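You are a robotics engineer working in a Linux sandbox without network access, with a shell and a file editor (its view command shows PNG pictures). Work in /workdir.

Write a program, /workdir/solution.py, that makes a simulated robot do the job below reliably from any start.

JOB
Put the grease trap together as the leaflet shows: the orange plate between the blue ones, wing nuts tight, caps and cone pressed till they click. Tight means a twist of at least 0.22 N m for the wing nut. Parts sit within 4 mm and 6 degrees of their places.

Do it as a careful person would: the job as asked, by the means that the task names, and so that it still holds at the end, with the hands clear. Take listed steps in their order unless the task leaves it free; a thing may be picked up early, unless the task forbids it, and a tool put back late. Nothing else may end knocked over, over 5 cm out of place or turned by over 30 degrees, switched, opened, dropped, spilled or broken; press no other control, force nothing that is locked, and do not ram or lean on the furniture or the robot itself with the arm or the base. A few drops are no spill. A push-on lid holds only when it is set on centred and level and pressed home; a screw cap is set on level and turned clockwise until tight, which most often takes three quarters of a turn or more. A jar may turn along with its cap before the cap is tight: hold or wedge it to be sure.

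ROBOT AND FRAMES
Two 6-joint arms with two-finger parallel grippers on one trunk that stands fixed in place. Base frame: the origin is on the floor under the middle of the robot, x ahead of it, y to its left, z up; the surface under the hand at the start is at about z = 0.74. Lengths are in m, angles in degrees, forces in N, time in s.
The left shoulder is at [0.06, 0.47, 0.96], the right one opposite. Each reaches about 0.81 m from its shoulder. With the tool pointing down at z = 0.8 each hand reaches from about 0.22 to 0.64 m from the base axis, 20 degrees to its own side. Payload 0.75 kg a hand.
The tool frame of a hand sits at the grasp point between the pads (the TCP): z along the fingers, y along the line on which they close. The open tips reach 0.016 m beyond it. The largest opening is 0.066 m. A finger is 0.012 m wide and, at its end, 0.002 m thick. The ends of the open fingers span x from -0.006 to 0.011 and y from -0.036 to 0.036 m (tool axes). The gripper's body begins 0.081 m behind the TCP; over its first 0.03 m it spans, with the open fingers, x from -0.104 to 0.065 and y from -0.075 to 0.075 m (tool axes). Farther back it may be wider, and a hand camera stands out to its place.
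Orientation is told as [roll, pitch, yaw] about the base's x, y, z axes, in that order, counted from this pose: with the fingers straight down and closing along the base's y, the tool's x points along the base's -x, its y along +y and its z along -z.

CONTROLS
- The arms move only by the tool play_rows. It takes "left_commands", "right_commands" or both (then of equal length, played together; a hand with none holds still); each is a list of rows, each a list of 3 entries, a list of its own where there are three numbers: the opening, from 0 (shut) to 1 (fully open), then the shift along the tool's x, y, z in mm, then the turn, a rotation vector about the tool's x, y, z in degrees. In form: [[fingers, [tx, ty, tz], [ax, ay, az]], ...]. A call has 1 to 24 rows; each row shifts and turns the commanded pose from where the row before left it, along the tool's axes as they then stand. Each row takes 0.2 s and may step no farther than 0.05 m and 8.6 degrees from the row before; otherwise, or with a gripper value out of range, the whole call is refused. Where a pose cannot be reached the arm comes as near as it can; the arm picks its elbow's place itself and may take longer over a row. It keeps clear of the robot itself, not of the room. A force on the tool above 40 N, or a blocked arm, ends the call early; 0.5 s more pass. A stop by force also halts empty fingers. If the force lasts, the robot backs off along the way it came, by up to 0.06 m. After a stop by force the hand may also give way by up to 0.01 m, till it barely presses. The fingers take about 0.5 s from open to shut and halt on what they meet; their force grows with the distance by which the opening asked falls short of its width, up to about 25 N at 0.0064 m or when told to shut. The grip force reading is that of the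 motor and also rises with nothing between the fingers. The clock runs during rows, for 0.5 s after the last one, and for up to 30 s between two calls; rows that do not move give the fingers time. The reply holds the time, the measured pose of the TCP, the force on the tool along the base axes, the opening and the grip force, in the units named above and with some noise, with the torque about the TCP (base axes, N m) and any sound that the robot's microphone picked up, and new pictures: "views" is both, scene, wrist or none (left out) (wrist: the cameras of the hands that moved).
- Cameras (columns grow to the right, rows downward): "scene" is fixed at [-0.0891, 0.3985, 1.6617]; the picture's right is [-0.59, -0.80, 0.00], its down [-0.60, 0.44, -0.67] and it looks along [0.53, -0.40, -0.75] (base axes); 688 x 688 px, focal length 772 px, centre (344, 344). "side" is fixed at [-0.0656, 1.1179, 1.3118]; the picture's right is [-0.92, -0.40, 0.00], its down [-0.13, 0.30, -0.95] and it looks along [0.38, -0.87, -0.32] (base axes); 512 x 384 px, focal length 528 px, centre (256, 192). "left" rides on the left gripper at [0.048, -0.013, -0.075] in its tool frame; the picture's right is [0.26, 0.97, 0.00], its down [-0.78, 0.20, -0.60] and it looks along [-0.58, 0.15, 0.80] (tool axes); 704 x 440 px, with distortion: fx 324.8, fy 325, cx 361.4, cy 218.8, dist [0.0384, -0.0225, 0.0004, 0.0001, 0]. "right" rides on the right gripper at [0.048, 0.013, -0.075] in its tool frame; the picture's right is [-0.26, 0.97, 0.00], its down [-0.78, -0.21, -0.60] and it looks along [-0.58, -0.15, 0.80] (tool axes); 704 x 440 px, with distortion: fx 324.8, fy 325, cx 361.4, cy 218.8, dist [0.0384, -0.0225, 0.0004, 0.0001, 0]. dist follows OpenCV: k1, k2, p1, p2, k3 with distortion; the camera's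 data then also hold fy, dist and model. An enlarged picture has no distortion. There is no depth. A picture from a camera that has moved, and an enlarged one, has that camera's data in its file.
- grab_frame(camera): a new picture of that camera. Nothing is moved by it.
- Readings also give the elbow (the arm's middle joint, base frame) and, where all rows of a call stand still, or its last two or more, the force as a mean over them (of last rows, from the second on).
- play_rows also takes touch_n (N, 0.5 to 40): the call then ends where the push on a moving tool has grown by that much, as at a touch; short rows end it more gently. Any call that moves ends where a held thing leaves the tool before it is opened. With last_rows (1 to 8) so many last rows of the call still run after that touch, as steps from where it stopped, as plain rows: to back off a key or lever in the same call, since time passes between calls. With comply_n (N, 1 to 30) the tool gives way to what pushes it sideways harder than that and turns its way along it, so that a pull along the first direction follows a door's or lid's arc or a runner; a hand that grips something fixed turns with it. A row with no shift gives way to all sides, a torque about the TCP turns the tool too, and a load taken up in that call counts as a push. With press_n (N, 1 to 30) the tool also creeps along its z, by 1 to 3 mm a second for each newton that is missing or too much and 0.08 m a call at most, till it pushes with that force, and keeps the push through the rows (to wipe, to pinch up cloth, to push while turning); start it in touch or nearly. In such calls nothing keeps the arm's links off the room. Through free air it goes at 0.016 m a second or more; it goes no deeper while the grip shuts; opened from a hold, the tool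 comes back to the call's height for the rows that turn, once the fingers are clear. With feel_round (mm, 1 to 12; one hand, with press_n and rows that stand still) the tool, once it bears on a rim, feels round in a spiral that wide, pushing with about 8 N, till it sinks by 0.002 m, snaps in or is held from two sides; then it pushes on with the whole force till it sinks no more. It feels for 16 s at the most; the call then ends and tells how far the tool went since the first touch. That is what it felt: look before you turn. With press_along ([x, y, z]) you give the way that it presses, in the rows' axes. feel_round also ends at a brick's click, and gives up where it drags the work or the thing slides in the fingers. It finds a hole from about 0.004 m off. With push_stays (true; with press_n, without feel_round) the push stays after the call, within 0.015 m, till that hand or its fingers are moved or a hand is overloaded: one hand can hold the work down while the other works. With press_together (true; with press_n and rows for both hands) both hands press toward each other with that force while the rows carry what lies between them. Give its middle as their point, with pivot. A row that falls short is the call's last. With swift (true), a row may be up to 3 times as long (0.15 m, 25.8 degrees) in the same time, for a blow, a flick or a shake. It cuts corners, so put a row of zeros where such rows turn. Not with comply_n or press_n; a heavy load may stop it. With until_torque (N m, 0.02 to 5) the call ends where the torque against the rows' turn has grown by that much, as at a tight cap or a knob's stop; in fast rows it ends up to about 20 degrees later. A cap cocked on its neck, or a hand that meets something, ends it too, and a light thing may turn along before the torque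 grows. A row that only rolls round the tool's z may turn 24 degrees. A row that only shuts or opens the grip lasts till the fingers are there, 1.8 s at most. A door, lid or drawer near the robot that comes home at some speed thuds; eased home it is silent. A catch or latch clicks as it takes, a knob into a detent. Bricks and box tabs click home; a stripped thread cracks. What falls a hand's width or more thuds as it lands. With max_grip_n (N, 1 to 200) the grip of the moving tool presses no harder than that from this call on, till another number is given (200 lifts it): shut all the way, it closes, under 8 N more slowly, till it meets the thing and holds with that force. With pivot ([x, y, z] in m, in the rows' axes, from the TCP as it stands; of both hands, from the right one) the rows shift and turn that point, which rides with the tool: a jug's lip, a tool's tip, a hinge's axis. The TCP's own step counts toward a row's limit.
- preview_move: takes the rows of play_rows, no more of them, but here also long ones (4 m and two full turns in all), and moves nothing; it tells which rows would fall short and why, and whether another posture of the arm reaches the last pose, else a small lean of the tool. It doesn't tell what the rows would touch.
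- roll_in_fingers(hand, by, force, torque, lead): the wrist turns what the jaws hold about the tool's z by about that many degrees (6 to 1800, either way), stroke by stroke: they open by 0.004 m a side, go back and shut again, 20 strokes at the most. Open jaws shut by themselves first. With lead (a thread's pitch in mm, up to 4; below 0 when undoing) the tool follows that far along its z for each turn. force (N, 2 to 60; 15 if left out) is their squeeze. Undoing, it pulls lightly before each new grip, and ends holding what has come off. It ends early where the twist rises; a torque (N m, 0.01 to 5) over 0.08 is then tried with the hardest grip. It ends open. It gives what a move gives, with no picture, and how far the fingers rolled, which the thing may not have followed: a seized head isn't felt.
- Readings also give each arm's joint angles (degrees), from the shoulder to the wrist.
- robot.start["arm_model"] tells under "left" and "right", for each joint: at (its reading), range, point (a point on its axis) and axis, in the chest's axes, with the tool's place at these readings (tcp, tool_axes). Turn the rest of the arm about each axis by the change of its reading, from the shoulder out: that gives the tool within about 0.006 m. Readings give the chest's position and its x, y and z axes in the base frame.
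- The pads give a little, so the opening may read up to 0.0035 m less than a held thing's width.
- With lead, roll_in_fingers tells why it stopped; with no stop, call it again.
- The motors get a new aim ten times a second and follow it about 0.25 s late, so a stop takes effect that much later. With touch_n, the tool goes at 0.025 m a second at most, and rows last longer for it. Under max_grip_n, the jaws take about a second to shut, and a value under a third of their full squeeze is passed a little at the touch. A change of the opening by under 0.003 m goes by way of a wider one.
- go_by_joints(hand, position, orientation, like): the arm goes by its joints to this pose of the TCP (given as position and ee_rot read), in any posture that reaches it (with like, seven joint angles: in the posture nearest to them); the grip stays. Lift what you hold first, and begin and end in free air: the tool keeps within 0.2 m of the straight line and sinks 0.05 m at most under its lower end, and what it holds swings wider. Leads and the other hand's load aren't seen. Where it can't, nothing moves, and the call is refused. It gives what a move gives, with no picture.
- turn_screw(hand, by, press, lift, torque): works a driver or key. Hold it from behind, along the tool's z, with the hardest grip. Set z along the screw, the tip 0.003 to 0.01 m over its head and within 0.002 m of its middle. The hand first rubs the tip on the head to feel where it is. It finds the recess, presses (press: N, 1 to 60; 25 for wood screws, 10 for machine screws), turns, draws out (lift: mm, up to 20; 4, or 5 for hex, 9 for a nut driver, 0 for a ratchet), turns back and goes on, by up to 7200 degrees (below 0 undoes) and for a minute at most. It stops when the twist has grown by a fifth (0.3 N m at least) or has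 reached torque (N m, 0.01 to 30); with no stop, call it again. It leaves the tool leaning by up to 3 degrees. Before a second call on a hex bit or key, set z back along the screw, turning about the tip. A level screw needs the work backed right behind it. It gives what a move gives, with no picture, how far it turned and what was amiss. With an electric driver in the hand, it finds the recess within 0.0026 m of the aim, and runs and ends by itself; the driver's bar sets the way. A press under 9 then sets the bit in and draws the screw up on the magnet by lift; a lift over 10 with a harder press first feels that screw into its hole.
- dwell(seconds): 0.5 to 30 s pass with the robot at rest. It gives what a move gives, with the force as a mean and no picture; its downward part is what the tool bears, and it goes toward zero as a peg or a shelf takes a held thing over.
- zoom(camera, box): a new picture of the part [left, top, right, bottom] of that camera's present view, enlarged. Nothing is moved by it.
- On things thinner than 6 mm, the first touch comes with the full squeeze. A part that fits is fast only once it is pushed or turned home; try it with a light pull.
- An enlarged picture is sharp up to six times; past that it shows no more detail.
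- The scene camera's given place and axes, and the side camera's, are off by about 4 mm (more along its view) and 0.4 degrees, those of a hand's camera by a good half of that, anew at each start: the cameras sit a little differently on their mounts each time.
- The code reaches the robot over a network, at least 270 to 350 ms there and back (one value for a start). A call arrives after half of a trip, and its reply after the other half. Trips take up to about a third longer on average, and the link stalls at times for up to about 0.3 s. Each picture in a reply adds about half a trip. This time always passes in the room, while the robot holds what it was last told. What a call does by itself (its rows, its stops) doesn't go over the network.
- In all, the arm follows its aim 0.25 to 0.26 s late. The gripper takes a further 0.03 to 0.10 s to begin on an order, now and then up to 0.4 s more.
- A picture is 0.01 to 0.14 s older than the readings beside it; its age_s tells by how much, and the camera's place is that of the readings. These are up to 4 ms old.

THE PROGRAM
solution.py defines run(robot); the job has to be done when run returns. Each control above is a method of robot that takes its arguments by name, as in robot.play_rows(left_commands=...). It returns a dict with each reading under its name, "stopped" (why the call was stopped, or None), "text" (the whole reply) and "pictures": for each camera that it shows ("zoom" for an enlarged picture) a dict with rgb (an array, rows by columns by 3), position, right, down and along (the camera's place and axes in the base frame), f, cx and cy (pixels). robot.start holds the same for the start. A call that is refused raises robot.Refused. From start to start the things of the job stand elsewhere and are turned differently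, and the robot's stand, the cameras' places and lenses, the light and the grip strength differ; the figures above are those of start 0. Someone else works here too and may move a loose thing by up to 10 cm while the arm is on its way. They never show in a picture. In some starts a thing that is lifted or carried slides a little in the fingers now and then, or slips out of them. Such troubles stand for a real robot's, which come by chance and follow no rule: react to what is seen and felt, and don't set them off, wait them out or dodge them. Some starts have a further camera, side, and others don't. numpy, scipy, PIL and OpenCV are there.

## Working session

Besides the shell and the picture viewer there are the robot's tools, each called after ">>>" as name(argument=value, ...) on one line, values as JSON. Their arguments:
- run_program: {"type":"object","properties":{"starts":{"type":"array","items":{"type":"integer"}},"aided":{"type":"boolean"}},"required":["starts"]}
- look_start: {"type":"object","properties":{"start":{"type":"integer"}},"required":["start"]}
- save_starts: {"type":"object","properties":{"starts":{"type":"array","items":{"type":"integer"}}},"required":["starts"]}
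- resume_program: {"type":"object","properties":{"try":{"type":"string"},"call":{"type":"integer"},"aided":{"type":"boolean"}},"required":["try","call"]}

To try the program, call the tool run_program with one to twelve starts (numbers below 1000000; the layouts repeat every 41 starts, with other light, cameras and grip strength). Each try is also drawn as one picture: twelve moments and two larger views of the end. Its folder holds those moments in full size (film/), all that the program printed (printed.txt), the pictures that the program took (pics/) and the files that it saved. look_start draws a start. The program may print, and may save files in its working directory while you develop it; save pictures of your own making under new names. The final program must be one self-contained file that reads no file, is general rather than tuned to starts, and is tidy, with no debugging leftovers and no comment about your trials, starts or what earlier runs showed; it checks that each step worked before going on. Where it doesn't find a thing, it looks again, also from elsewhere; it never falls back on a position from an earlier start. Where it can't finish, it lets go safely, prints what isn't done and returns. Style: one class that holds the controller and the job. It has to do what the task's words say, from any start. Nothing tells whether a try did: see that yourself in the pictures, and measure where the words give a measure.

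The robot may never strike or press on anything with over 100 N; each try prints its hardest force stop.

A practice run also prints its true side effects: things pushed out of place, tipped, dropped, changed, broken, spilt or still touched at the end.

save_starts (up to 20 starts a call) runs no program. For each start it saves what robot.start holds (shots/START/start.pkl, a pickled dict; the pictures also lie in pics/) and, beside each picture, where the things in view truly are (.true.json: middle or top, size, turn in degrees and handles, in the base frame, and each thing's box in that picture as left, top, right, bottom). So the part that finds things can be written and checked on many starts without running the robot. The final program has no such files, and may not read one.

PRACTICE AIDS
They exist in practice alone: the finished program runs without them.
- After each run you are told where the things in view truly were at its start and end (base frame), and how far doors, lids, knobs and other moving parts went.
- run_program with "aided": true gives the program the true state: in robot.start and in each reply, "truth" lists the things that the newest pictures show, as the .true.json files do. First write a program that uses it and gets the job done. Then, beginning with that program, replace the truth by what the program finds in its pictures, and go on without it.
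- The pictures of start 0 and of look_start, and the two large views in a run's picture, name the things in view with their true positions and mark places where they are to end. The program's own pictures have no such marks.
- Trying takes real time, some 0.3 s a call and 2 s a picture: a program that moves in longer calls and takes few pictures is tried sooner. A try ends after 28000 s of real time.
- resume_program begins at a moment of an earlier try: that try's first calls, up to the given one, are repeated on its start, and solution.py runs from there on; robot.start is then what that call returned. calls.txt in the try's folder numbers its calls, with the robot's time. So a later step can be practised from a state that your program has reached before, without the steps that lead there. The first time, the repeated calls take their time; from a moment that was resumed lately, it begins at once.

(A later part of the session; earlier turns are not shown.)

```bash
cd /workdir; cat src/g_core.py
```

```text
# ---------------------------------------------------------------- the controller

PATIENCE = 30


class Setback(Exception):
    """A step did not come off."""
    weight = 2


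class Bump(Setback):
    """A hand has run into something."""
    weight = 6


class GreaseTrapJob:
    """The controller and the job.

    One Kalman filter holds the errors of the arms' readings and of the poses of the cameras and things.
    `tool` is where a hand truly is, `read` what its motors tell and `aim` what they were told.
    """

    def __init__(self, robot):
        self.robot = robot
        self.state, self.cov = np.zeros(0), np.zeros((0, 0))
        self.bodies, self.lenses, self.arms = {}, {}, {}
        for name, picture in robot.start["pictures"].items():
            self.lenses[name] = view_of(picture)
        for name in self.lenses.keys() - set(HANDS):
            self.add(name + " camera", self.lenses[name].pose, spread([0.004, 0.004, 0.007], 0.4))
        for hand in HANDS:
            read = self.read_pose(robot.start, hand)
            mount = inv(read) @ self.lenses[hand].pose
            self.arms[hand] = Record(read=read, aim=read, bias=np.zeros(6), grip=1.0, adrift=True, mount=mount,
                                     rows=self.enrol(ARM_ERROR), local=self.enrol(LOCAL_ERROR),
                                     mount_known=False, calibrated=False, parked=False)
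            self.add(hand + " camera", mount, spread([0.0025, 0.0025, 0.003], 0.25), hand)
        self.take_readings(robot.start)
        for name in THINGS:
            self.add(name, UPRIGHT, FIND_ERROR)
        self.lost, self.fallen, self.refuted = set(THINGS), {}, []
        self.threaded, self.clicked, self.seated = set(), set(), set()
        self.bench, self.way, self.hauled, self.plan = None, None, False, None

    # ------------------------------------------------------------ the filter

    def enrol(self, root):
        """Adds unknowns to the filter and returns their rows."""
        n = len(self.state)
        self.state, self.cov = np.r_[self.state, np.zeros(len(root))], block_diag(self.cov, root @ root.T)
        return np.arange(n, len(self.state))

    def add(self, name, place, root, holder=None):
        """Enters a body afresh, at a place on its holder or in the room."""
        rows = self.bodies[name].rows if name in self.bodies else self.enrol(root)
        self.cov[rows], self.cov[:, rows] = 0, 0
        self.bodies[name] = Record(place=place, holder=holder, rows=rows)
        self.doubt(name, root)

    def doubt(self, name, root):
        """Widens a body's uncertainty, along its own axes, or that of a hand where it now is."""
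        rows = self.arms[name].local if name in HANDS else self.bodies[name].rows
        self.cov[np.ix_(rows, rows)] += root @ root.T

    def arm_errors(self, hand, q):
        """Errors of the joint readings (degrees), and a further shift and turn of the tool."""
        arm = self.arms[hand]
        x = self.state[arm.rows]
        flex = np.r_[0, x[6:10], 0] * weight_torques(chain(hand, q))
        return np.degrees(x[:6] + flex), self.state[arm.local] + np.r_[x[10:], 0, 0, 0]

    def tool(self, hand):
        q = self.arms[hand].q
        offsets, rest = self.arm_errors(hand, q)
        pose = chain(hand, q + offsets).tool
        return twist(rest, pose[:3, 3]) @ pose

    def readings_for(self, hand, tool):
        offsets, rest = self.arm_errors(hand, joints_for(hand, tool))
        return joints_for(hand, twist(-rest, tool[:3, 3]) @ tool) - offsets

    def pose(self, name):
        if name in HANDS:
            return self.tool(name)
        body = self.bodies[name]
        return self.pose(body.holder) @ body.place if body.holder else body.place

    def layout(self):
        return {name: self.pose(name) for name in THINGS if not {name, self.bodies[name].holder} & self.lost}

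    def held_by(self, hand):
        return next((name for name in SEATS if self.bodies[name].holder == hand), None)

    def gain(self, name, pivot):
        """How the filter's unknowns shift and turn a hand or body about the pivot."""
        gain = np.zeros((6, len(self.state)))
        if name in HANDS:
            arm = self.arms[name]
            joints = chain(name, arm.q)
            J = jacobian(joints)
            gain[:, arm.rows] = np.c_[J, (J * weight_torques(joints))[:, 1:5], np.eye(6, 3)]
            gain[:, arm.local] = np.eye(6)
            return carried(frame(joints.tool[:3, 3]), pivot) @ gain
        if name is None:
            return gain
        gain[:, self.bodies[name].rows] = carried(self.pose(name), pivot)
        return gain + self.gain(self.bodies[name].holder, pivot)

    def learn(self, gain, prior, found):
        """The Kalman update for a fit of gain @ unknowns that began with this prior."""
        shared = self.cov @ gain.T
        self.state += shared @ np.linalg.solve(prior, found.step)
        self.cov -= shared @ np.linalg.solve(np.eye(6) + found.information @ prior, found.information) @ shared.T
        self.cov = (self.cov + self.cov.T) / 2
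        for body in self.bodies.values():
            body.place = body.place @ twist(self.state[body.rows], np.zeros(3))
            self.state[body.rows] = 0

    def hand_over(self, name, holder):
        """Lets a body ride on another holder from now on, or on none."""
        body, pose = self.bodies[name], self.pose(name)
        gain = self.gain(body.holder, pose[:3, 3]) - self.gain(holder, pose[:3, 3])
        change = np.eye(len(self.state))
        change[body.rows] += carried(pose, pose[:3, 3]).T @ gain
        self.cov = change @ self.cov @ change.T
        body.holder, body.place = holder, inv(self.pose(holder)) @ pose if holder else pose

    # ------------------------------------------------------------ talking to the robot

    @staticmethod
    def read_pose(reply, hand):
        return frame(reply[hand + "_position"],
                     Rotation.from_euler("xyz", reply[hand + "_ee_rot"], degrees=True).as_matrix() @ DOWN)

    def note_pose(self, hand, read):
        """Takes in a hand's new reading; what was learnt about its local error fades as it moves."""
        arm = self.arms[hand]
        step = difference(read, arm.read)
        keep = math.exp(-max(np.linalg.norm(step[:3]) / 0.15 + np.linalg.norm(step[3:]) / 1.2 - 0.005, 0))
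        self.state[arm.local] *= keep
        self.cov[arm.local] *= keep
        self.cov[:, arm.local] *= keep
        self.cov[np.ix_(arm.local, arm.local)] += (1 - keep ** 2) * LOCAL_ERROR ** 2
        arm.read, arm.q = read, joints_for(hand, read)

    def take_readings(self, reply):
        for hand, arm in self.arms.items():
            self.note_pose(hand, self.read_pose(reply, hand))
            arm.opening = reply[hand + "_opening"]
            arm.load = np.r_[reply[hand + "_wrist_force"], reply[hand + "_torque"]]

    def call(self, control, **arguments):
        try:
            reply = getattr(self.robot, control)(**arguments)
        except self.robot.Refused as refusal:
            raise Setback(f"{control} was refused: {refusal}") from None
        if "left_position" in reply:
            self.take_readings(reply)
        for sound in re.findall("snap|click|pop", str(reply.get("heard"))):
            self.note_sound(sound)
        return reply

    def note_sound(self, sound):
        """A click is the push-on part at a hand going home; a pop is the one nearest to a hand coming loose again."""
        names = ("cone", "vent") if "lid" in self.seated else ("cap",)
        gaps = {name: min(distance(self.pose(name), self.tool(hand)) for hand in HANDS) for name in names}
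        if sound == "pop":
            name = min(self.clicked & set(names), key=gaps.get, default=None)
            self.clicked.discard(name)
            self.seated.discard(name)
        else:
            self.clicked |= {name for name in names if gaps[name] < 0.07}

    def anchor(self, hand):
        """Ties the command, which a stop leaves unknown, to a known pose again."""
        arm = self.arms[hand]
        if arm.adrift:
            aim = drawn_in(hand, chain(hand, arm.q + arm.bias).tool)
            angles = Rotation.from_matrix(aim[:3, :3] @ DOWN).as_euler("xyz", degrees=True)
            self.call("go_by_joints", hand=hand, position=aim[:3, 3].tolist(), orientation=angles.tolist())
            arm.aim, arm.adrift = aim, False

    def rows_through(self, hand, aims):
        """Rows that take the command through these aims, each a pose or an opening."""
        arm, rows = self.arms[hand], []
        for aim in aims:
            if np.isscalar(aim):
                arm.grip = min(aim / WIDEST, 1.0)
                rows.append([arm.grip, [0, 0, 0], [0, 0, 0]])
                continue
            start, gap = arm.aim, difference(aim, arm.aim)
            rolls = np.allclose(aim[:3, 2:], start[:3, 2:], atol=1e-9)
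            count = int(max(np.linalg.norm(gap[:3]) / 0.048, np.linalg.norm(gap[3:]) / (0.41 if rolls else 0.145))) + 1
            for k in range(1, count + 1):
                pose = aim if k == count else blend(start, aim, k / count)
                step, arm.aim = inv(arm.aim) @ pose, pose
                rows.append([arm.grip, *np.round([step[:3, 3] * 1000, np.degrees(turn_of(step[:3, :3]))], 5).tolist()])
        return rows

    def play(self, aims, rest=0, **options):
        """Takes each hand's command through its list of aims; returns why that was cut short, or None."""
        rows = {hand: self.rows_through(hand, path) for hand, path in aims.items()}
        count = max(max(map(len, rows.values())) + rest, 1)
        for hand, own in rows.items():
            own += [[self.arms[hand].grip, [0, 0, 0], [0, 0, 0]]] * (count - len(own))
        for first in range(0, count, 24):
            reply = self.call("play_rows", **{hand + "_commands": own[first:first + 24] for hand, own in rows.items()},
                              **options)
            if reply["stopped"]:
                for hand in aims:
                    self.arms[hand].aim, self.arms[hand].adrift = self.arms[hand].read, True
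                return reply["stopped"]
        return None

    def set_opening(self, opening, *hands):
        if self.play({hand: [opening] for hand in hands}):
            for hand in hands:
                self.anchor(hand)

    # ------------------------------------------------------------ moving soft joints

    def friction(self, hand, q):
        """How far (degrees) each joint trails its command as it creeps."""
        weight = np.abs(weight_torques(chain(hand, q)))
        return np.array([0.1, 0.09 * weight[1] + 0.05, 0.06 * weight[2] + 0.12, 0.1, 0.12, 0.1])

    def aim_for(self, hand, pose):
        """The command under which a hand comes to rest at about this true pose."""
        return drawn_in(hand, chain(hand, self.readings_for(hand, pose) + self.arms[hand].bias).tool)

    def drive(self, paths, rest=1, free=True, push=None):
        """Runs hands through lists of true poses, a row for each, leading the joints by their lag.

        In free air it learns that lag anew. `push` is a force (N) for the hands to exert on the way.
        """
        aims, first, sense = {}, {}, {}
        for hand, poses in paths.items():
            arm = self.arms[hand]
            qs = np.array([arm.q] + [self.readings_for(hand, pose) for pose in poses])
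            speeds = np.r_[qs[2:] - qs[:-2], np.zeros((1, 6))] / 2
            aims[hand], first[hand], sense[hand] = [], arm.q, np.zeros(6)
            for before, q, speed in zip(qs, qs[1:], speeds):
                sense[hand] = np.clip(sense[hand] + (q - before) / 0.1, -1, 1)
                lead = arm.bias + sense[hand] * self.friction(hand, q) + speed * SLUGGISH
                if push is not None:
                    lead = lead + np.degrees(jacobian(chain(hand, q))[:3].T @ push / STIFFNESS)
                aims[hand].append(drawn_in(hand, chain(hand, q + lead).tool))
        stopped = self.play(aims, rest)
        if stopped and "left the tool" in stopped:
            raise Setback("the part has slipped out of the fingers")
        if stopped:
            for hand in paths:
                self.arms[hand].calibrated = False
            raise Bump(f"the move was {stopped}")
        for hand in paths if free else ():
            arm = self.arms[hand]
            friction, lag = self.friction(hand, arm.q), wrap(joints_for(hand, arm.aim) - arm.q)
            moving = (np.abs(sense[hand]) > 0.99) & (np.abs(arm.q - first[hand]) > 0.12)
            bias = np.where(moving, lag - sense[hand] * friction, np.clip(arm.bias, lag - friction, lag + friction))
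            arm.bias = np.clip(arm.bias + 0.8 * (bias - arm.bias), -MOST_BIAS, MOST_BIAS)

    def glide(self, hand, goal, step=0.015, **options):
        """Moves a hand along a straight line, easing in and out."""
        start = self.tool(hand)
        gap = difference(goal, start)
        count = int(max(np.linalg.norm(gap[:3]), np.linalg.norm(gap[3:]) * 0.2) * 1.5 / step) + 1
        self.drive({hand: [blend(start, goal, share) for share in eased(count)]}, **options)

    def settle(self, hand, goal, tolerance=0.0008, point=PAD):
        """Brings a hand to a pose, and corrects it till a point that rides on it is within the tolerance."""
        for _ in range(5):
            miss = apply(goal, point) - apply(self.tool(hand), point)
            if np.linalg.norm(miss * [1, 1, 0.5]) < tolerance:
                break
            self.glide(hand, goal)

    def travel(self, hand, goal):
        """Takes a hand and its load to a pose by a way that is clear, and high up while something is lost."""
        arm, held = self.arms[hand], self.held_by(hand)
        self.anchor(hand)
        load = [apply(self.bodies[held].place, shape_of(held).cloud)] if held else []
        legs = plan_route(without(self.layout(), held), hand, self.tool(hand), goal,
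                          max(arm.opening, arm.grip * WIDEST), load, OVER_ALL if self.lost else BENCH, self.bench)
        if legs is None:
            raise Setback(f"there is no clear way for the {hand} hand")
        poses = []
        for leg in legs:
            marks = eased(int(0.8 * len(leg)) + 1) * (len(leg) - 1.001)
            poses += [blend(leg[int(mark)], leg[int(mark) + 1], mark % 1) for mark in marks]
        arm.parked = False
        self.drive({hand: poses or [goal]}, rest=2)
        if held:
            self.doubt(held, self.slack_of(held) / 12)
```

```bash
cd /workdir; cat src/b_arm.py
```

```text
# ---------------------------------------------------------------- the arms

HANDS = ("left", "right")
SIDE = {"left": 1, "right": -1}
OTHER = {"left": "right", "right": "left"}
SHOULDER = {"left": np.array([0.06, 0.47, 0.96]), "right": np.array([0.06, -0.47, 0.96])}
UPPER_ARM, FOREARM, HAND_LENGTH, REACH, WIDEST = np.array([0.06, 0, 0.3]), 0.3, 0.1997, 0.597, 0.066
LIMITS = np.array([(-170, 170), (-100, 68), (4, 172), (-170, 170), (12, 123), (-171, 171)])
STIFFNESS = np.array([43, 265, 227, 10.4, 37, 10.4])
SLUGGISH, MOST_BIAS = np.array([0, 0, 0, 2.5, 0, 0]), np.array([0.45, 3, 3, 1.2, 1.8, 0.8])
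DOWN = np.diag([-1.0, 1, -1])
FLANGE = ry(90)
OFFSET_ERROR, FLEX_ERROR, BASE_ERROR = [1, 1, 1, 2.2, 2.2, 2.2], [0.08, 0.15, 0.6, 0.4], [0.009, 0.006, 0.005]
ARM_ERROR = np.diag(np.r_[np.radians(OFFSET_ERROR), np.radians(FLEX_ERROR), BASE_ERROR])
LOCAL_ERROR = spread(0.0009, 0.28)


def chain(hand, q):
    """The tool's pose at these joint angles (degrees), and a point on and the direction of each axis."""
    waist = rz(q[0])
    upper = waist @ ry(q[1])
    fore = upper @ ry(q[2] - 90)
    wrung = fore @ rx(q[3])
    bent = wrung @ ry(q[4])
    shoulder = SHOULDER[hand]
    elbow = shoulder + upper @ UPPER_ARM
    wrist = elbow + fore[:, 0] * FOREARM
    return Record(tool=frame(wrist + bent[:, 0] * HAND_LENGTH, bent @ rx(q[5]) @ FLANGE), links=(upper, fore, wrung),
                  points=np.array([shoulder, shoulder, elbow, elbow, wrist, wrist]),
                  axes=np.array([waist[:, 2], upper[:, 1], fore[:, 1], fore[:, 0], bent[:, 1], bent[:, 0]]))


def wrist_of(hand, tool):
    return tool[:3, 3] - tool[:3, 2] * HAND_LENGTH - SHOULDER[hand]


def joints_for(hand, tool):
    """Joint angles with the elbow up; the arm is stretched toward a pose that lies too far."""
    wrist, upper = wrist_of(hand, tool), np.linalg.norm(UPPER_ARM)
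    bend = math.acos(np.clip((wrist @ wrist - upper ** 2 - FOREARM ** 2) / (2 * upper * FOREARM), -1, 1))
    crook = math.atan2(UPPER_ARM[0], UPPER_ARM[2])
    lift = (math.atan2(math.hypot(wrist[0], wrist[1]), wrist[2]) - crook
            - math.atan2(FOREARM * math.sin(bend), upper + FOREARM * math.cos(bend)))
    waist, lift, bend = np.degrees([math.atan2(wrist[1], wrist[0]), lift, bend + crook])
    M = (rz(waist) @ ry(lift + bend - 90)).T @ tool[:3, :3] @ FLANGE.T
    return np.r_[waist, lift, bend, np.degrees([math.atan2(M[1, 0], -M[2, 0]), math.acos(np.clip(M[0, 0], -1, 1)),
                                                math.atan2(M[0, 1], M[0, 2])])]


def travel_left(q):
    """How far (degrees) the joint that is nearest to its limit may still go."""
    return np.min(np.minimum(q - LIMITS[:, 0], LIMITS[:, 1] - q))


def jacobian(arm):
    return np.c_[np.cross(arm.axes, arm.tool[:3, 3] - arm.points), arm.axes].T


def weight_torques(arm):
    """Rough torques (N m) that the arm's own weight puts on its joints."""
    masses = ((8, (arm.points[1] + arm.points[2]) / 2, 2), (7, (arm.points[2] + arm.points[4]) / 2, 3),
              (9, apply(arm.tool, [-0.015, 0, -0.1]), 6))
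    return sum(np.sum(arm.axes * np.cross(at - arm.points, [0, 0, -weight]), 1) * (np.arange(6) < carried)
               for weight, at, carried in masses)


def attitude(azimuth, tilt=0.0):
    """Tool axes with the fingers closing level, across `azimuth`, and their tips swung out along it."""
    return rz(azimuth) @ ry(-tilt) @ DOWN


def drawn_in(hand, tool, reach=0.603):
    """The pose, drawn level toward the shoulder if it lies too far."""
    wrist = wrist_of(hand, tool)
    far, most = math.hypot(wrist[0], wrist[1]), math.sqrt(max(reach ** 2 - wrist[2] ** 2, 0.01))
    return shifted(tool, wrist * [1, 1, 0] * min(most / far - 1, 0))


def corners(x, y, z):
    return np.array([(a, b, c) for a in x for b in y for c in z]) / 1000


BLADE = np.vstack([corners((-27.5, 24.4), (7, 33), [-59]), corners((-1.3, 8.7), (0, 0.8), [16.5])])


def finger_pieces(opening):
    """Both fingers as convex pieces in the tool's frame: the blades first, then their roots."""
    knuckle = np.vstack([corners([17.6 + 10 * math.cos(a)], (7, 27), [-48.8 + 10 * math.sin(a)])
                         for a in np.radians(np.arange(-30, 151, 30))])
    return [(piece + [0, opening / 2, 0]) * [1, k, 1]
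            for piece in (BLADE, knuckle, corners((-28, 21.5), (7, 27), (-74, -48))) for k in (1, -1)]


def body_pieces(hand):
    """The gripper's rail, its two camera housings and its motor, in the tool's frame."""
    return [corners((-33, 33), (-75, 75), (-112, -78)), corners((-108, -30), (-26, 26), (-145, -85)),
            corners((28, 68), np.array([-35, 9]) * SIDE[hand], (-108, -66)),
            corners((-32, 32), (-34, 34), (-220, -110))]


def link_pieces(arm):
    """The upper arm and forearm as boxes in the base frame."""
    upper, fore, wrung = arm.links
    return [apply(frame(arm.points[1], upper), corners((-30, 30), (-55, 55), (-90, 330))),
            apply(frame(arm.points[2], upper), corners((-90, 30), (-55, 55), (-32, 32))),
            apply(frame(arm.points[2], fore), corners((-25, 200), (-52, 52), (-30, 30))),
            apply(frame(arm.points[4], wrung), corners((-120, 20), (-36, 36), (-28, 28)))]
```

```bash
cd /workdir; cat src/l_job.py src/k_fit.py
```

```text
    # ------------------------------------------------------------ the job

    def make_way(self):
        """Takes up one part that is in the tank's way or would end up out of reach, or else hauls the tank."""
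        layout = self.layout()
        self.way = self.way or plan_haul(without(layout, *self.seated), self.bench)
        if self.way is None:
            raise Setback("the tank can't be brought within reach")
        loose = [name for name in SEATS if not self.bodies[name].holder]
        blocking = [name for name in loose if gap_to({name: layout[name]}, self.way.swept, 0.016) < 0]
        later = without(layout, *blocking) | {"tank": self.way.way[-1]}
        moving = blocking + [name for name in loose if name not in blocking and not can_fit(later, name)]
        for name, anywhere in (*product(moving, [False]), *product(blocking, [True])):
            plan = plan_staging(layout, name, self.bench, without(later, *moving), [self.way.swept], anywhere)
            if plan:
                return self.take(plan)
        if blocking:
            self.reconsider(blocking)
            raise Setback(f"there is no room for the {blocking[0]}")
        way, self.way = self.way, None
        if np.linalg.norm(difference(way.way[0], way.way[-1]) * [1, 1, 0, 0, 0, 0.15]) > 0.015:
            self.haul(way)
        self.hauled = True

    def take_next(self, name):
        """Takes up the part whose turn it is, to fit it or first to bring it within reach."""
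        layout = built_up_to(name, self.layout())
        plan = plan_fitting(layout, name) or plan_staging(layout, name, self.bench, without(layout, name), [])
        if plan is None:
            self.reconsider([name])
            raise Setback(f"the {name} can't be taken up")
        self.take(plan)

    def reconsider(self, names):
        """Has those of the parts that have fallen looked for anew, as they may lie otherwise than it seemed."""
        for name in self.fallen.keys() & names:
            self.mislay(name)

    def deliver(self, plan):
        if plan.name in self.clicked:
            self.leave_seated(plan)
        elif plan.place is None:
            self.set_down(plan)
        else:
            self.insert(plan)
            self.leave_seated(plan)

    def advance(self):
        """Does the next step."""
        name = next(name for name in SEATS if name not in self.seated)
        if self.bench is None:
            self.survey()
        elif self.plan:
            self.deliver(self.plan)
        elif self.lost:
            if self.lost & set(LANDMARKS):
                self.way = None
            if "tank" in self.lost and "lid" not in self.seated:
                self.hauled = False
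            self.find_lost()
        elif not self.hauled:
            self.make_way()
        elif name in self.threaded:
            self.tighten(name)
        else:
            self.take_next(name)

    def mislay(self, name):
        """Notes that a part has left its holder and may lie anywhere, in any way."""
        self.hand_over(name, None)
        self.lost.add(name)
        self.fallen[name], self.refuted = self.pose(name), []
        self.threaded.discard(name)

    def recover(self):
        """After a setback, finds out what the hands still hold and lifts the empty ones clear."""
        plan = self.plan
        for hand in HANDS:
            self.anchor(hand)
        if plan:
            self.call("dwell", seconds=0.5)
            if self.arms[plan.hand].opening < 0.002:
                self.mislay(plan.name)
                self.plan = None
            else:
                self.doubt(plan.name, self.slack_of(plan.name))
                plan.failures += 1
                if plan.failures == 2 or self.lost:
                    plan.goal, plan.place = plan.origin, None
        low = [hand for hand in HANDS if not self.held_by(hand) and self.tool(hand)[2, 3] < 0.93]
        for hand in low:
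            self.drive({hand: [self.tool(hand)]}, free=False)
            self.set_opening(self.arms[hand].opening + 2 * GAP_TO_LEAVE, hand)
        for hand in low:
            self.withdraw(hand, self.tool(hand)[2, 3])

    def work(self):
        """Goes on step by step; gives up where many steps and setbacks bring no further part into its place."""
        shaken, most, patience = False, 0, 2 * PATIENCE
        while most < len(SEATS) and patience > 0:
            try:
                if shaken:
                    self.recover()
                shaken, patience = False, patience - 1
                self.advance()
            except Setback as setback:
                print("Setback:", setback)
                shaken, patience = True, patience - setback.weight
            if len(self.seated) > most:
                most, patience = len(self.seated), PATIENCE

    def stand_clear(self):
        """Puts down what is still held and takes both hands away."""
        for _ in range(3):
            try:
                if len(self.seated) < len(SEATS):
                    self.recover()
                if self.plan:
                    self.plan.goal = self.plan.origin
                    self.set_down(self.plan)
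                for hand in HANDS:
                    self.park(hand)
                return
            except Setback as setback:
                print("Setback:", setback)

    def run(self):
        self.work()
        self.stand_clear()
        undone = [name for name in SEATS if name not in self.seated]
        print("Not done: " + ", ".join(undone) if undone else "The grease trap is put together.")
    # ------------------------------------------------------------ fitting parts

    def over_seat(self, plan, height=0.0):
        """The hand's pose that has its part so high over the seat."""
        return lifted(self.pose(SEATS[plan.name].host) @ plan.place @ inv(self.bodies[plan.name].place), height)

    def height_of(self, plan):
        """How high the part is over its seat."""
        return self.offset_of(plan.name)[2, 3]

    def study(self, plan):
        """Measures the held part and its seat from several sides; either may turn out to have moved."""
        name, host = plan.name, SEATS[plan.name].host
        mouth = lifted(self.pose(host) @ plan.place, kind_of(name).gate)
        points = np.vstack([self.corners_of(name), box_round(shape_of(name), mouth, 0.04)])
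        names = list(dict.fromkeys(("tank", host, name)))
        looks = [self.look("scene", *names, marks=(), points=points)]
        looks += [self.look(hand, *names, marks=()) for hand in (plan.hand, OTHER[plan.hand])
                  if not self.arms[hand].parked]
        if not any(fits[own].good for fits in looks for own in names[:-1]):
            if any(fits[own].count > 60 and fits[own].match < 0.3 for fits in looks for own in names[:-1]):
                self.lost.add("tank")
                raise Setback("the tank is not where it was")
        if not any(fits[name].good for fits in looks):
            raise Setback(f"the {name} has slid in the fingers")

    def close_in(self, plan):
        """Comes down to just over the seat's mouth in short steps, so that friction acts as it will further down."""
        hand, gate = plan.hand, kind_of(plan.name).gate
        self.settle(hand, self.over_seat(plan, gate + 0.01), 0.002, self.bodies[plan.name].place[:3, 3])
        self.study(plan)
        for height in (0.008, 0.0055, 0.003):
            self.drive({hand: [self.over_seat(plan, gate + height)]})
        self.settle(hand, self.over_seat(plan, gate + 0.003), 0.0008, self.bodies[plan.name].place[:3, 3])

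    def slide_home(self, plan):
        """Lets a loose part down into its seat; tells whether it got there."""
        hand, part = plan.hand, kind_of(plan.name)
        if self.lower(hand, self.over_seat(plan, part.gate), 0.011) > -0.004:
            return False
        if part.gate > 0.03:
            self.lower(hand, self.over_seat(plan, plan.drop + 0.004), 0, 0.01)
        if not plan.drop:
            self.lower(hand, self.over_seat(plan), 0.009)
        if self.height_of(plan) > part.home + 1.2 * plan.drop:
            self.look(hand, plan.name, "tank", marks=())
        return self.height_of(plan) < part.home + 1.2 * plan.drop

    def press_home(self, plan):
        """Feels a close-fitting part into its seat, harder each time; tells whether it got there."""
        part = kind_of(plan.name)
        for force in part.press:
            self.press(plan.hand, force)
            if plan.name in self.clicked:
                return True
            self.anchor(plan.hand)
            self.look(plan.hand, plan.name, SEATS[plan.name].host, marks=())
            if not part.home < self.height_of(plan) < part.gate - 0.002:
                break
        return self.height_of(plan) <= part.home

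    def plug_home(self, plan):
        """Lets the pipe into its socket before it presses; it aims a little short, as a leaning hand skids ahead."""
        mouth = self.over_seat(plan, kind_of(plan.name).gate)
        self.lower(plan.hand, shifted(mouth, -0.003 * mouth[:3, 2] * [1, 1, 0]), 0.006, 0.002)
        return self.press_home(plan)

    def click_home(self, plan):
        """Lets a push-on part down on its collar and pushes, harder step by step; tells whether it got down."""
        name, hand = plan.name, plan.hand
        height = self.lower(hand, self.over_seat(plan), 0.002)
        if name not in self.clicked and height > kind_of(name).home and not self.press_home(plan):
            return False
        goal = lifted(self.tool(hand), -0.002)
        for force in PUSHES:
            if name not in self.clicked:
                self.drive({hand: [goal]}, rest=2, free=False, push=[0, 0, -force])
        return True

    def carry_in(self, plan):
        """Brings the held part over its seat; as the lid hides the tank from its own hand, the other one watches."""
        name, hand, host = plan.name, plan.hand, SEATS[plan.name].host
        if name == "lid":
            self.look("scene", host, points=self.corners_of(host), marks=())
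        self.travel(hand, self.over_seat(plan, kind_of(name).entry))
        if name == "lid":
            self.study(plan)
            self.travel(OTHER[hand], watch_post(OTHER[hand], self.pose(host)))
            self.doubt(OTHER[hand], 2 * LOCAL_ERROR)
            self.look(OTHER[hand], host, name, marks=())
        elif not self.look(hand, host, name)[host].good:
            self.study(plan)

    def insert(self, plan):
        """Puts the held part into its seat, measuring anew after each miss."""
        name, hand, part = plan.name, plan.hand, kind_of(plan.name)
        put_home = (self.click_home if part.clicks else self.press_home if name in NUTS
                    else self.plug_home if part.press else self.slide_home)
        self.carry_in(plan)
        for _ in range(3):
            self.close_in(plan)
            if put_home(plan):
                return
            self.doubt("tank", JOLT / 2)
            self.study(plan)
            self.glide(hand, lifted(self.tool(hand), part.gate + 0.008 - self.height_of(plan)), 0.008, free=False)
        raise Setback(f"the {name} doesn't go into its place")

    def offset_of(self, name):
        """A part's pose as seen from its seat."""
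        return inv(self.pose(SEATS[name].host) @ SEATS[name].places[0]) @ self.pose(name)

    def sits(self, name):
        offset = self.offset_of(name)
        return (np.linalg.norm(offset[:2, 3]) < 0.004 and offset[2, 3] < kind_of(name).home + 0.0005
                and lean_of(offset) < 5.5)

    def put_in_seat(self, name):
        """Enters a part as riding in its seat; a nut keeps its height and heading."""
        place, offset = SEATS[name].places[0], self.offset_of(name)
        if name in NUTS:
            place = place @ frame([0, 0, offset[2, 3]], rz(heading(offset)))
        self.add(name, place, SEAT_ERROR, SEATS[name].host)

    def note_seated(self, name):
        if self.bodies[name].holder != SEATS[name].host:
            self.put_in_seat(name)
        (self.threaded if name in NUTS else self.seated).add(name)

    def inspect(self, name, hand):
        """Sees whether a part has stayed in its seat, with a second camera if the first doesn't show that."""
        fits, place = [], self.bodies[name].place
        for camera, points in ((hand, None), ("scene", self.corners_of(name, 0.05))):
            self.add(name, place, SEAT_ERROR, SEATS[name].host)
            fits.append(self.look(camera, name, points=points)[name])
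            if fits[-1].good and self.sits(name):
                return
        if any(found.good or found.count > 60 for found in fits):
            self.mislay(name)
            raise Setback(f"the {name} doesn't sit in its place")

    def leave_seated(self, plan):
        """Lets go of a part in its seat and makes sure that it stays there."""
        name = plan.name
        if name in NUTS:
            self.start_thread(plan)
        self.let_go(plan)
        self.put_in_seat(name)
        self.doubt("tank", JOLT / 2)
        if name not in self.clicked:
            self.inspect(name, plan.hand)
            if kind_of(name).clicks:
                raise Setback(f"the {name} hasn't clicked in")
        self.note_seated(name)

    # ------------------------------------------------------------ wing nuts

    def start_thread(self, plan):
        """Gives the held nut its first turn, with a light push."""
        hand, axis, start = plan.hand, self.pose(plan.name)[:3, 3], self.tool(plan.hand)
        angles = np.radians(np.arange(7.5, max(100 - self.arms[hand].q[5], 30), 7.5))
        self.drive({hand: [lifted(twist(np.r_[0, 0, 0, 0, 0, -angle], axis) @ start, -0.002) for angle in angles]},
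                   free=False)

    def nut_grip(self, name, hand):
        """The hand's pose round a nut's hub, just over the lid and with the wrist wound back."""
        nut, lid = self.pose(name), self.pose("tank") @ SEATS[name].places[0]
        poses = [frame([*nut[:2, 3], lid[2, 3]], rz(heading(nut) + turn)) @ NUT_GRIP for turn in (0, 180)]
        return min(poses, key=lambda tool: abs(joints_for(hand, tool)[5] + 75))

    def twist_of(self, hand):
        """The torque (N m) with which a hand turns clockwise."""
        arm = self.arms[hand]
        return -arm.load[3:] @ arm.read[:3, 2]

    def draw_tight(self, hand):
        """Turns on in small steps, the hub slipping till the wings bear on the fingers; tells whether it got tight."""
        arm = self.arms[hand]
        for _ in range(12):
            stopped = self.play({hand: rolled(arm.aim, 6, 7)}, 3)
            if self.twist_of(hand) > TIGHT:
                return True
            if stopped:
                raise Setback(f"the turn was stopped: {stopped}")
        return False

    def stroke(self, name, hand):
        """Grips a nut, turns it half round and winds the hand back above its wings; tells whether it is tight."""
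        arm, body = self.arms[hand], self.bodies[name]
        arm.grip = NUT_OPENING / WIDEST
        self.settle(hand, self.nut_grip(name, hand), 0.0015)
        before, low = arm.q[5], lifted(arm.aim, -0.0015)
        snug = self.play({hand: [0, low, *rolled(low, 90 - before, 18)]}, 2, until_torque=0.15)
        snug = snug or self.twist_of(hand) > SNUG
        self.anchor(hand)
        if not 0.014 < arm.opening < 0.023:
            raise Setback(f"the fingers missed the hub of the {name}")
        tight = snug and self.draw_tight(hand)
        turned = arm.q[5] - before - 25 * tight
        sunk = min(NUT_PITCH * turned / 360, self.slack_under(name))
        body.place = lifted(body.place @ frame(axes=rz(-turned)), -sunk)
        self.doubt(name, HUB_SLIP if snug else STROKE_ERROR)
        self.doubt("tank", JOLT / 4)
        if tight:
            self.drive({hand: [self.tool(hand) @ frame(axes=rz(-6))]}, free=False)
            self.set_opening(NUT_OPENING, hand)
            self.withdraw(hand, self.top_of(name))
            return True
        rise = [self.aim_for(hand, lifted(self.tool(hand), NUT_HOVER * share)) for share in (0.3, 0.65, 1, 1.05)]
        back = joints_for(hand, self.nut_grip(name, hand))[5] - joints_for(hand, self.tool(hand))[5]
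        hover = self.aim_for(hand, lifted(self.nut_grip(name, hand), NUT_HOVER))
        self.play({hand: [NUT_OPENING, *rise, *rolled(rise[-1], back, 23), hover]}, 2)
        self.anchor(hand)
        if snug:
            self.check(hand, name)
        return False

    def slack_under(self, name):
        """How far a nut has yet to go down to the lid."""
        return max(self.bodies[name].place[2, 3] - SEATS[name].places[0][2, 3], 0)

    def tighten(self, name):
        """Screws a nut down till it takes the torque."""
        hand = hand_at(SEATS[name].end, self.pose("tank"))
        self.clear_for(hand)
        self.arms[hand].grip = 1.0
        self.travel(hand, lifted(self.nut_grip(name, hand), NUT_HOVER))
        self.check(hand, name)
        for count in range(1, 25):
            tight = self.stroke(name, hand)
            if tight or count % 2:
                self.check(hand, name)
            if tight or (count >= 9 and self.slack_under(name) > 0.0065):
                break
        if self.slack_under(name) > 0.0065:
            self.threaded.remove(name)
            raise Setback(f"the {name} hasn't caught its thread")
        if not tight or self.slack_under(name) > 0.003:
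            raise Setback(f"the {name} isn't tight on the lid")
        self.seated.add(name)
```

```bash
cd /workdir; cat src/j_handle.py; head -5 runs/046_start104/calls.txt; tail -150 runs/046_start104/calls.txt | tr '\n' ';'
```

```text
    # ------------------------------------------------------------ handling parts

    def park(self, hand):
        """Takes an empty hand out of the way and out of the scene camera's view of the bench."""
        arm = self.arms[hand]
        if not arm.parked:
            arm.grip = 1.0
            self.travel(hand, out_of_view(hand, self.lenses["scene"]))
            arm.parked = True

    def calibrate(self, hand):
        """Learns a hand's errors by a look at the things from a safe height, from more places if one tells little."""
        for lookout in LOOKOUTS[hand]:
            self.travel(hand, lookout)
            fits = self.look(hand, marks=THINGS).values()
            if sum(found.count for found in fits if found.good and found.match > 0.6) > 400:
                break
        self.arms[hand].calibrated = True

    def clear_for(self, hand):
        """Gets a hand ready for work, with the other one parked."""
        self.park(OTHER[hand])
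        if not self.arms[hand].calibrated:
            self.calibrate(hand)

    def take(self, plan):
        """Goes for a part; a grip in which the hand runs into something is less favoured from then on."""
        try:
            self.pick_up(plan)
        except Bump:
            plan.family.cost += 1.5
            raise

    def pick_up(self, plan):
        """Picks a part up in the planned grip, unless it turns out to have fallen into its seat."""
        name, hand, part = plan.name, plan.hand, kind_of(plan.name)
        self.clear_for(hand)
        expected = self.pose(name)
        clear = self.top_of(name) - apply(expected @ plan.grip, TIPS)[:, 2].min() + 0.007
        self.arms[hand].grip = 1.0
        self.travel(hand, drawn_in(hand, lifted(expected @ plan.grip, clear + 0.028), REACH))
        self.check(hand, name)
        if self.fallen.pop(name, None) is not None and plan.place is not None and not part.clicks and self.sits(name):
            return self.note_seated(name)
        goal, others = self.pose(name) @ plan.grip, without(self.layout(), name)
        if clearance(others, hand, lifted(goal, 0.002), wide_for(plan.family.span)) < -0.002:
            raise Setback(f"there is no room for the fingers round the {name}")
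        self.arms[hand].grip = wide_for(plan.family.span) / WIDEST
        self.settle(hand, lifted(goal, clear), 0.002)
        self.settle(hand, goal, 0.0012)
        if plan.family.shallow:
            self.lower(hand, goal, 0.0055, 0.0015)
        self.set_opening(0, hand)
        if not plan.family.width - 0.005 < self.arms[hand].opening < plan.family.span + 0.004:
            plan.family.cost += 1.0
            raise Setback(f"the fingers missed the {name}")
        stand = self.bodies[name].holder
        self.hand_over(name, hand)
        self.plan = plan
        if stand:
            self.doubt(stand, JOLT)
        self.bodies[name].place = squared_up(self.bodies[name].place, plan.grip)
        self.doubt(name, carried(inv(self.bodies[name].place) @ frame(PAD), np.zeros(3)) @ GRIP_ERROR)
        rise, cloud = part.rise, apply(self.pose(name), shape_of(name).cloud)
        while rise < part.entry and gap_to(others, cloud + [0, 0, rise], 0.004) < 0:
            rise += 0.01
        self.glide(hand, lifted(self.tool(hand), rise), 0.012, rest=2)
        self.look(hand, name)

    def lower(self, hand, goal, depth, step=0.003):
        """Lowers a hand along the upright through a pose, to that depth under it at most, till it bears.

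        Returns how high over the pose it came to rest.
        """
        height = aim = self.tool(hand)[2, 3] - goal[2, 3]
        while aim > -depth:
            before, aim = height, max(aim - step, -depth)
            self.drive({hand: [lifted(goal, aim)]}, free=False)
            height = self.tool(hand)[2, 3] - goal[2, 3]
            if height > aim + 0.008 or (before - height < 0.5 * step and self.arms[hand].load[2] > 6.5):
                break
        return height

    def press(self, hand, force):
        """Presses straight down, feeling round for the way in."""
        arm = self.arms[hand]
        below = chain(hand, self.readings_for(hand, lifted(self.tool(hand), -0.02))).tool
        way = (inv(arm.read) @ below)[:3, 3]
        self.call("play_rows", **{hand + "_commands": [[arm.grip, [0, 0, 0], [0, 0, 0]]] * 4}, press_n=force,
                  feel_round=4, press_along=(way / np.linalg.norm(way)).tolist())
        arm.adrift = True

    def withdraw(self, hand, top):
        """Lifts open fingers straight up till they are clear of that height."""
        tool = self.tool(hand)
        clear = max(top - apply(tool, TIPS)[:, 2].min() + 0.008, 0.002)
        while clear < 0.06 and clearance(self.layout(), hand, lifted(tool, clear), WIDEST) < 0:
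            clear += 0.004
        self.glide(hand, lifted(tool, clear), 0.008)
        self.arms[hand].grip = 1.0
        self.glide(hand, drawn_in(hand, lifted(tool, clear + 0.025), REACH), rest=2)

    def let_go(self, plan):
        """Eases off, to a light push where the part has clicked in, opens the fingers and lifts them clear."""
        name, hand = plan.name, plan.hand
        if not self.arms[hand].adrift:
            push = [0, 0, -PUSHES[0]] if name in self.clicked else None
            self.drive({hand: [self.tool(hand)]}, free=False, push=push)
        self.hand_over(name, None)
        self.plan = None
        self.set_opening(plan.family.span + 2 * GAP_TO_LEAVE, hand)
        self.anchor(hand)
        self.withdraw(hand, self.top_of(name))

    def set_down(self, plan):
        """Puts the held part on the planned spot; one that isn't stood on the bench is then looked for anew."""
        name, hand = plan.name, plan.hand
        self.park(OTHER[hand])
        self.travel(hand, lifted(plan.goal @ inv(self.bodies[name].place), kind_of(name).rise))
        self.look(hand, name)
        goal = plan.goal @ inv(self.bodies[name].place)
        self.settle(hand, lifted(goal, kind_of(name).rise - 0.008), 0.002, self.bodies[name].place[:3, 3])
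        self.glide(hand, lifted(goal, 0.004))
        self.lower(hand, goal, 0.009)
        self.let_go(plan)
        if lean_of(plan.goal) < 3 and plan.goal[2, 3] < BENCH + 0.003:
            self.stand(name, self.pose(name), SET_ERROR)
            self.look(hand, name)
        else:
            self.mislay(name)

    def pull(self, holds, start, goal):
        """Takes the pinched tank a step on; a nearly stretched arm goes slowly and may need fresh starts."""
        for _ in range(6):
            stretched = max(np.linalg.norm(wrist_of(hand, self.tool(hand))) for hand in HANDS) > 0.575
            shares = eased(10) if stretched else np.arange(1, 5) / 4
            try:
                self.drive({hand: [blend(start, goal, s) @ holds[hand] for s in shares] for hand in HANDS}, free=False)
                return
            except Setback:
                if min(arm.opening for arm in self.arms.values()) < WALL / 2:
                    raise
                for hand in HANDS:
                    self.anchor(hand)
            finally:
                start = level_pose(*zip(*[(self.tool(hand)[:3, 3], holds[hand][:3, 3]) for hand in HANDS]))
                self.stand("tank", start, spread([0.004, 0.004, 0.00015], [0.05, 0.05, 2]))
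        raise Setback("the tank doesn't follow")

    def haul(self, plan):
        """Draws the tank along its way with both hands, its near edge lifted so that it can't tip."""
        for hand in HANDS:
            if not self.arms[hand].calibrated:
                self.clear_for(hand)
        for hand, hold in plan.holds.items():
            self.arms[hand].grip = 1.0
            self.travel(hand, drawn_in(hand, lifted(self.pose("tank") @ hold, 0.05), REACH))
            self.check(hand, "tank")
            self.arms[hand].grip = wide_for(WALL) / WIDEST
            self.settle(hand, lifted(self.pose("tank") @ hold, 0.022), 0.002)
            self.settle(hand, self.pose("tank") @ hold, 0.0012)
        self.set_opening(0, *HANDS)
        self.lost.add("tank")
        here, holds = self.pose("tank"), {hand: inv(self.pose("tank")) @ self.tool(hand) for hand in HANDS}
        lag, most = np.zeros(6), np.repeat([0.03, 0.15], 3)
        for goal in [here, *plan.way[1:], *plan.way[-1:] * 2]:
            before, here = here, lifted(twist(lag, goal[:3, 3]) @ goal, 0.014)
            self.pull(holds, before, here)
            lag = np.clip(lag + 0.6 * difference(goal, self.pose("tank")), -most, most)
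        self.pull(holds, here, self.pose("tank"))
        self.drive({hand: [self.tool(hand)] for hand in HANDS}, free=False)
        self.set_opening(wide_for(WALL), *HANDS)
        self.lost.remove("tank")
        for hand in HANDS:
            self.glide(hand, lifted(self.tool(hand), 0.045), 0.008)
            self.set_opening(WIDEST, hand)
            self.check(hand, "tank")
1 0.2 s zoom
2 0.9 s zoom
3 2.2 s go_by_joints
4 7.9 s play_rows
5 9.2 s play_rows
568 1086.3 s zoom;569 1092.4 s play_rows;570 1096.4 s play_rows;571 1096.8 s zoom;572 1099.1 s play_rows;573 1100.3 s play_rows;574 1104.6 s play_rows;575 1108.8 s play_rows;576 1109.2 s zoom;577 1111.4 s play_rows;578 1112.7 s play_rows;579 1117.1 s play_rows;580 1121.4 s play_rows;581 1123.2 s play_rows;582 1124.5 s play_rows;583 1128.6 s play_rows;584 1132.8 s play_rows;585 1133.2 s zoom;586 1135.4 s play_rows;587 1136.7 s play_rows;588 1142.1 s play_rows;589 1146.4 s play_rows;590 1148.2 s play_rows;591 1154.7 s play_rows;592 1159.0 s play_rows;593 1159.3 s zoom;594 1161.5 s play_rows;595 1168.0 s play_rows;596 1172.3 s play_rows;597 1174.1 s play_rows;598 1178.2 s play_rows;599 1182.4 s play_rows;600 1182.8 s zoom;601 1185.0 s play_rows;602 1190.7 s play_rows;603 1194.9 s play_rows;604 1196.8 s play_rows;605 1201.6 s play_rows;606 1205.9 s play_rows;607 1206.2 s zoom;608 1208.5 s play_rows;609 1214.1 s play_rows;610 1218.4 s play_rows;611 1220.2 s play_rows;612 1221.5 s play_rows;613 1226.3 s play_rows;614 1230.6 s play_rows;615 1231.0 s zoom;616 1233.2 s play_rows;617 1234.4 s play_rows;618 1237.8 s play_rows;619 1238.9 s go_by_joints;620 1240.5 s play_rows;621 1242.2 s play_rows;622 1243.8 s play_rows;623 1245.5 s play_rows;624 1247.2 s play_rows;625 1248.8 s play_rows;626 1250.2 s play_rows;627 1251.9 s play_rows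;628 1254.2 s play_rows;629 1256.0 s play_rows;630 1256.4 s zoom;631 1263.0 s play_rows;632 1267.3 s play_rows;633 1267.6 s zoom;634 1269.6 s play_rows;635 1271.4 s play_rows;636 1273.2 s play_rows;637 1275.2 s play_rows;638 1275.6 s zoom;639 1282.2 s play_rows;640 1286.2 s play_rows;641 1286.6 s zoom;642 1288.4 s play_rows;643 1289.7 s play_rows;644 1290.9 s play_rows;645 1291.3 s zoom;646 1292.0 s zoom;647 1293.8 s play_rows;648 1295.1 s play_rows;649 1296.3 s play_rows;650 1297.6 s play_rows;651 1298.8 s play_rows;652 1300.1 s play_rows;653 1301.3 s play_rows;654 1302.6 s play_rows;655 1303.8 s play_rows;656 1305.1 s play_rows;657 1306.3 s play_rows;658 1307.6 s play_rows;659 1309.0 s play_rows;660 1310.3 s play_rows;661 1312.4 s play_rows;662 1314.9 s play_rows;663 1316.7 s play_rows;664 1324.1 s play_rows;665 1326.1 s play_rows;666 1327.1 s go_by_joints;667 1328.4 s play_rows;668 1329.5 s play_rows;669 1331.5 s play_rows;670 1333.4 s play_rows;671 1340.7 s play_rows;672 1342.5 s play_rows;673 1342.8 s zoom;674 1349.2 s play_rows;675 1352.3 s play_rows;676 1353.3 s go_by_joints;677 1354.6 s play_rows;678 1355.7 s play_rows;679 1357.7 s play_rows;680 1359.6 s play_rows;681 1366.7 s play_rows;682 1369.6 s play_rows;683 1369.9 s zoom;684 1376.7 s play_rows;685 1382.3 s play_rows;686 1383.4 s play_rows;687 1383.7 s zoom;688 1385.8 s play_rows;689 1387.4 s play_rows;690 1388.7 s play_rows;691 1389.9 s play_rows;692 1391.2 s play_rows;693 1392.4 s play_rows;694 1393.7 s play_rows;695 1396.0 s play_rows;696 1396.3 s zoom;697 1403.5 s play_rows;698 1409.2 s play_rows;699 1413.4 s play_rows;700 1413.8 s zoom;701 1415.5 s play_rows;702 1416.7 s play_rows;703 1417.1 s zoom;704 1417.9 s zoom;705 1419.6 s play_rows;706 1420.8 s play_rows;707 1422.1 s play_rows;708 1423.4 s play_rows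;709 1424.6 s play_rows;710 1425.9 s play_rows;711 1428.3 s play_rows;712 1429.8 s play_rows;713 1430.8 s go_by_joints;714 1432.7 s play_rows;715 1434.6 s play_rows;716 1440.4 s play_rows;717 1444.8 s play_rows;
```

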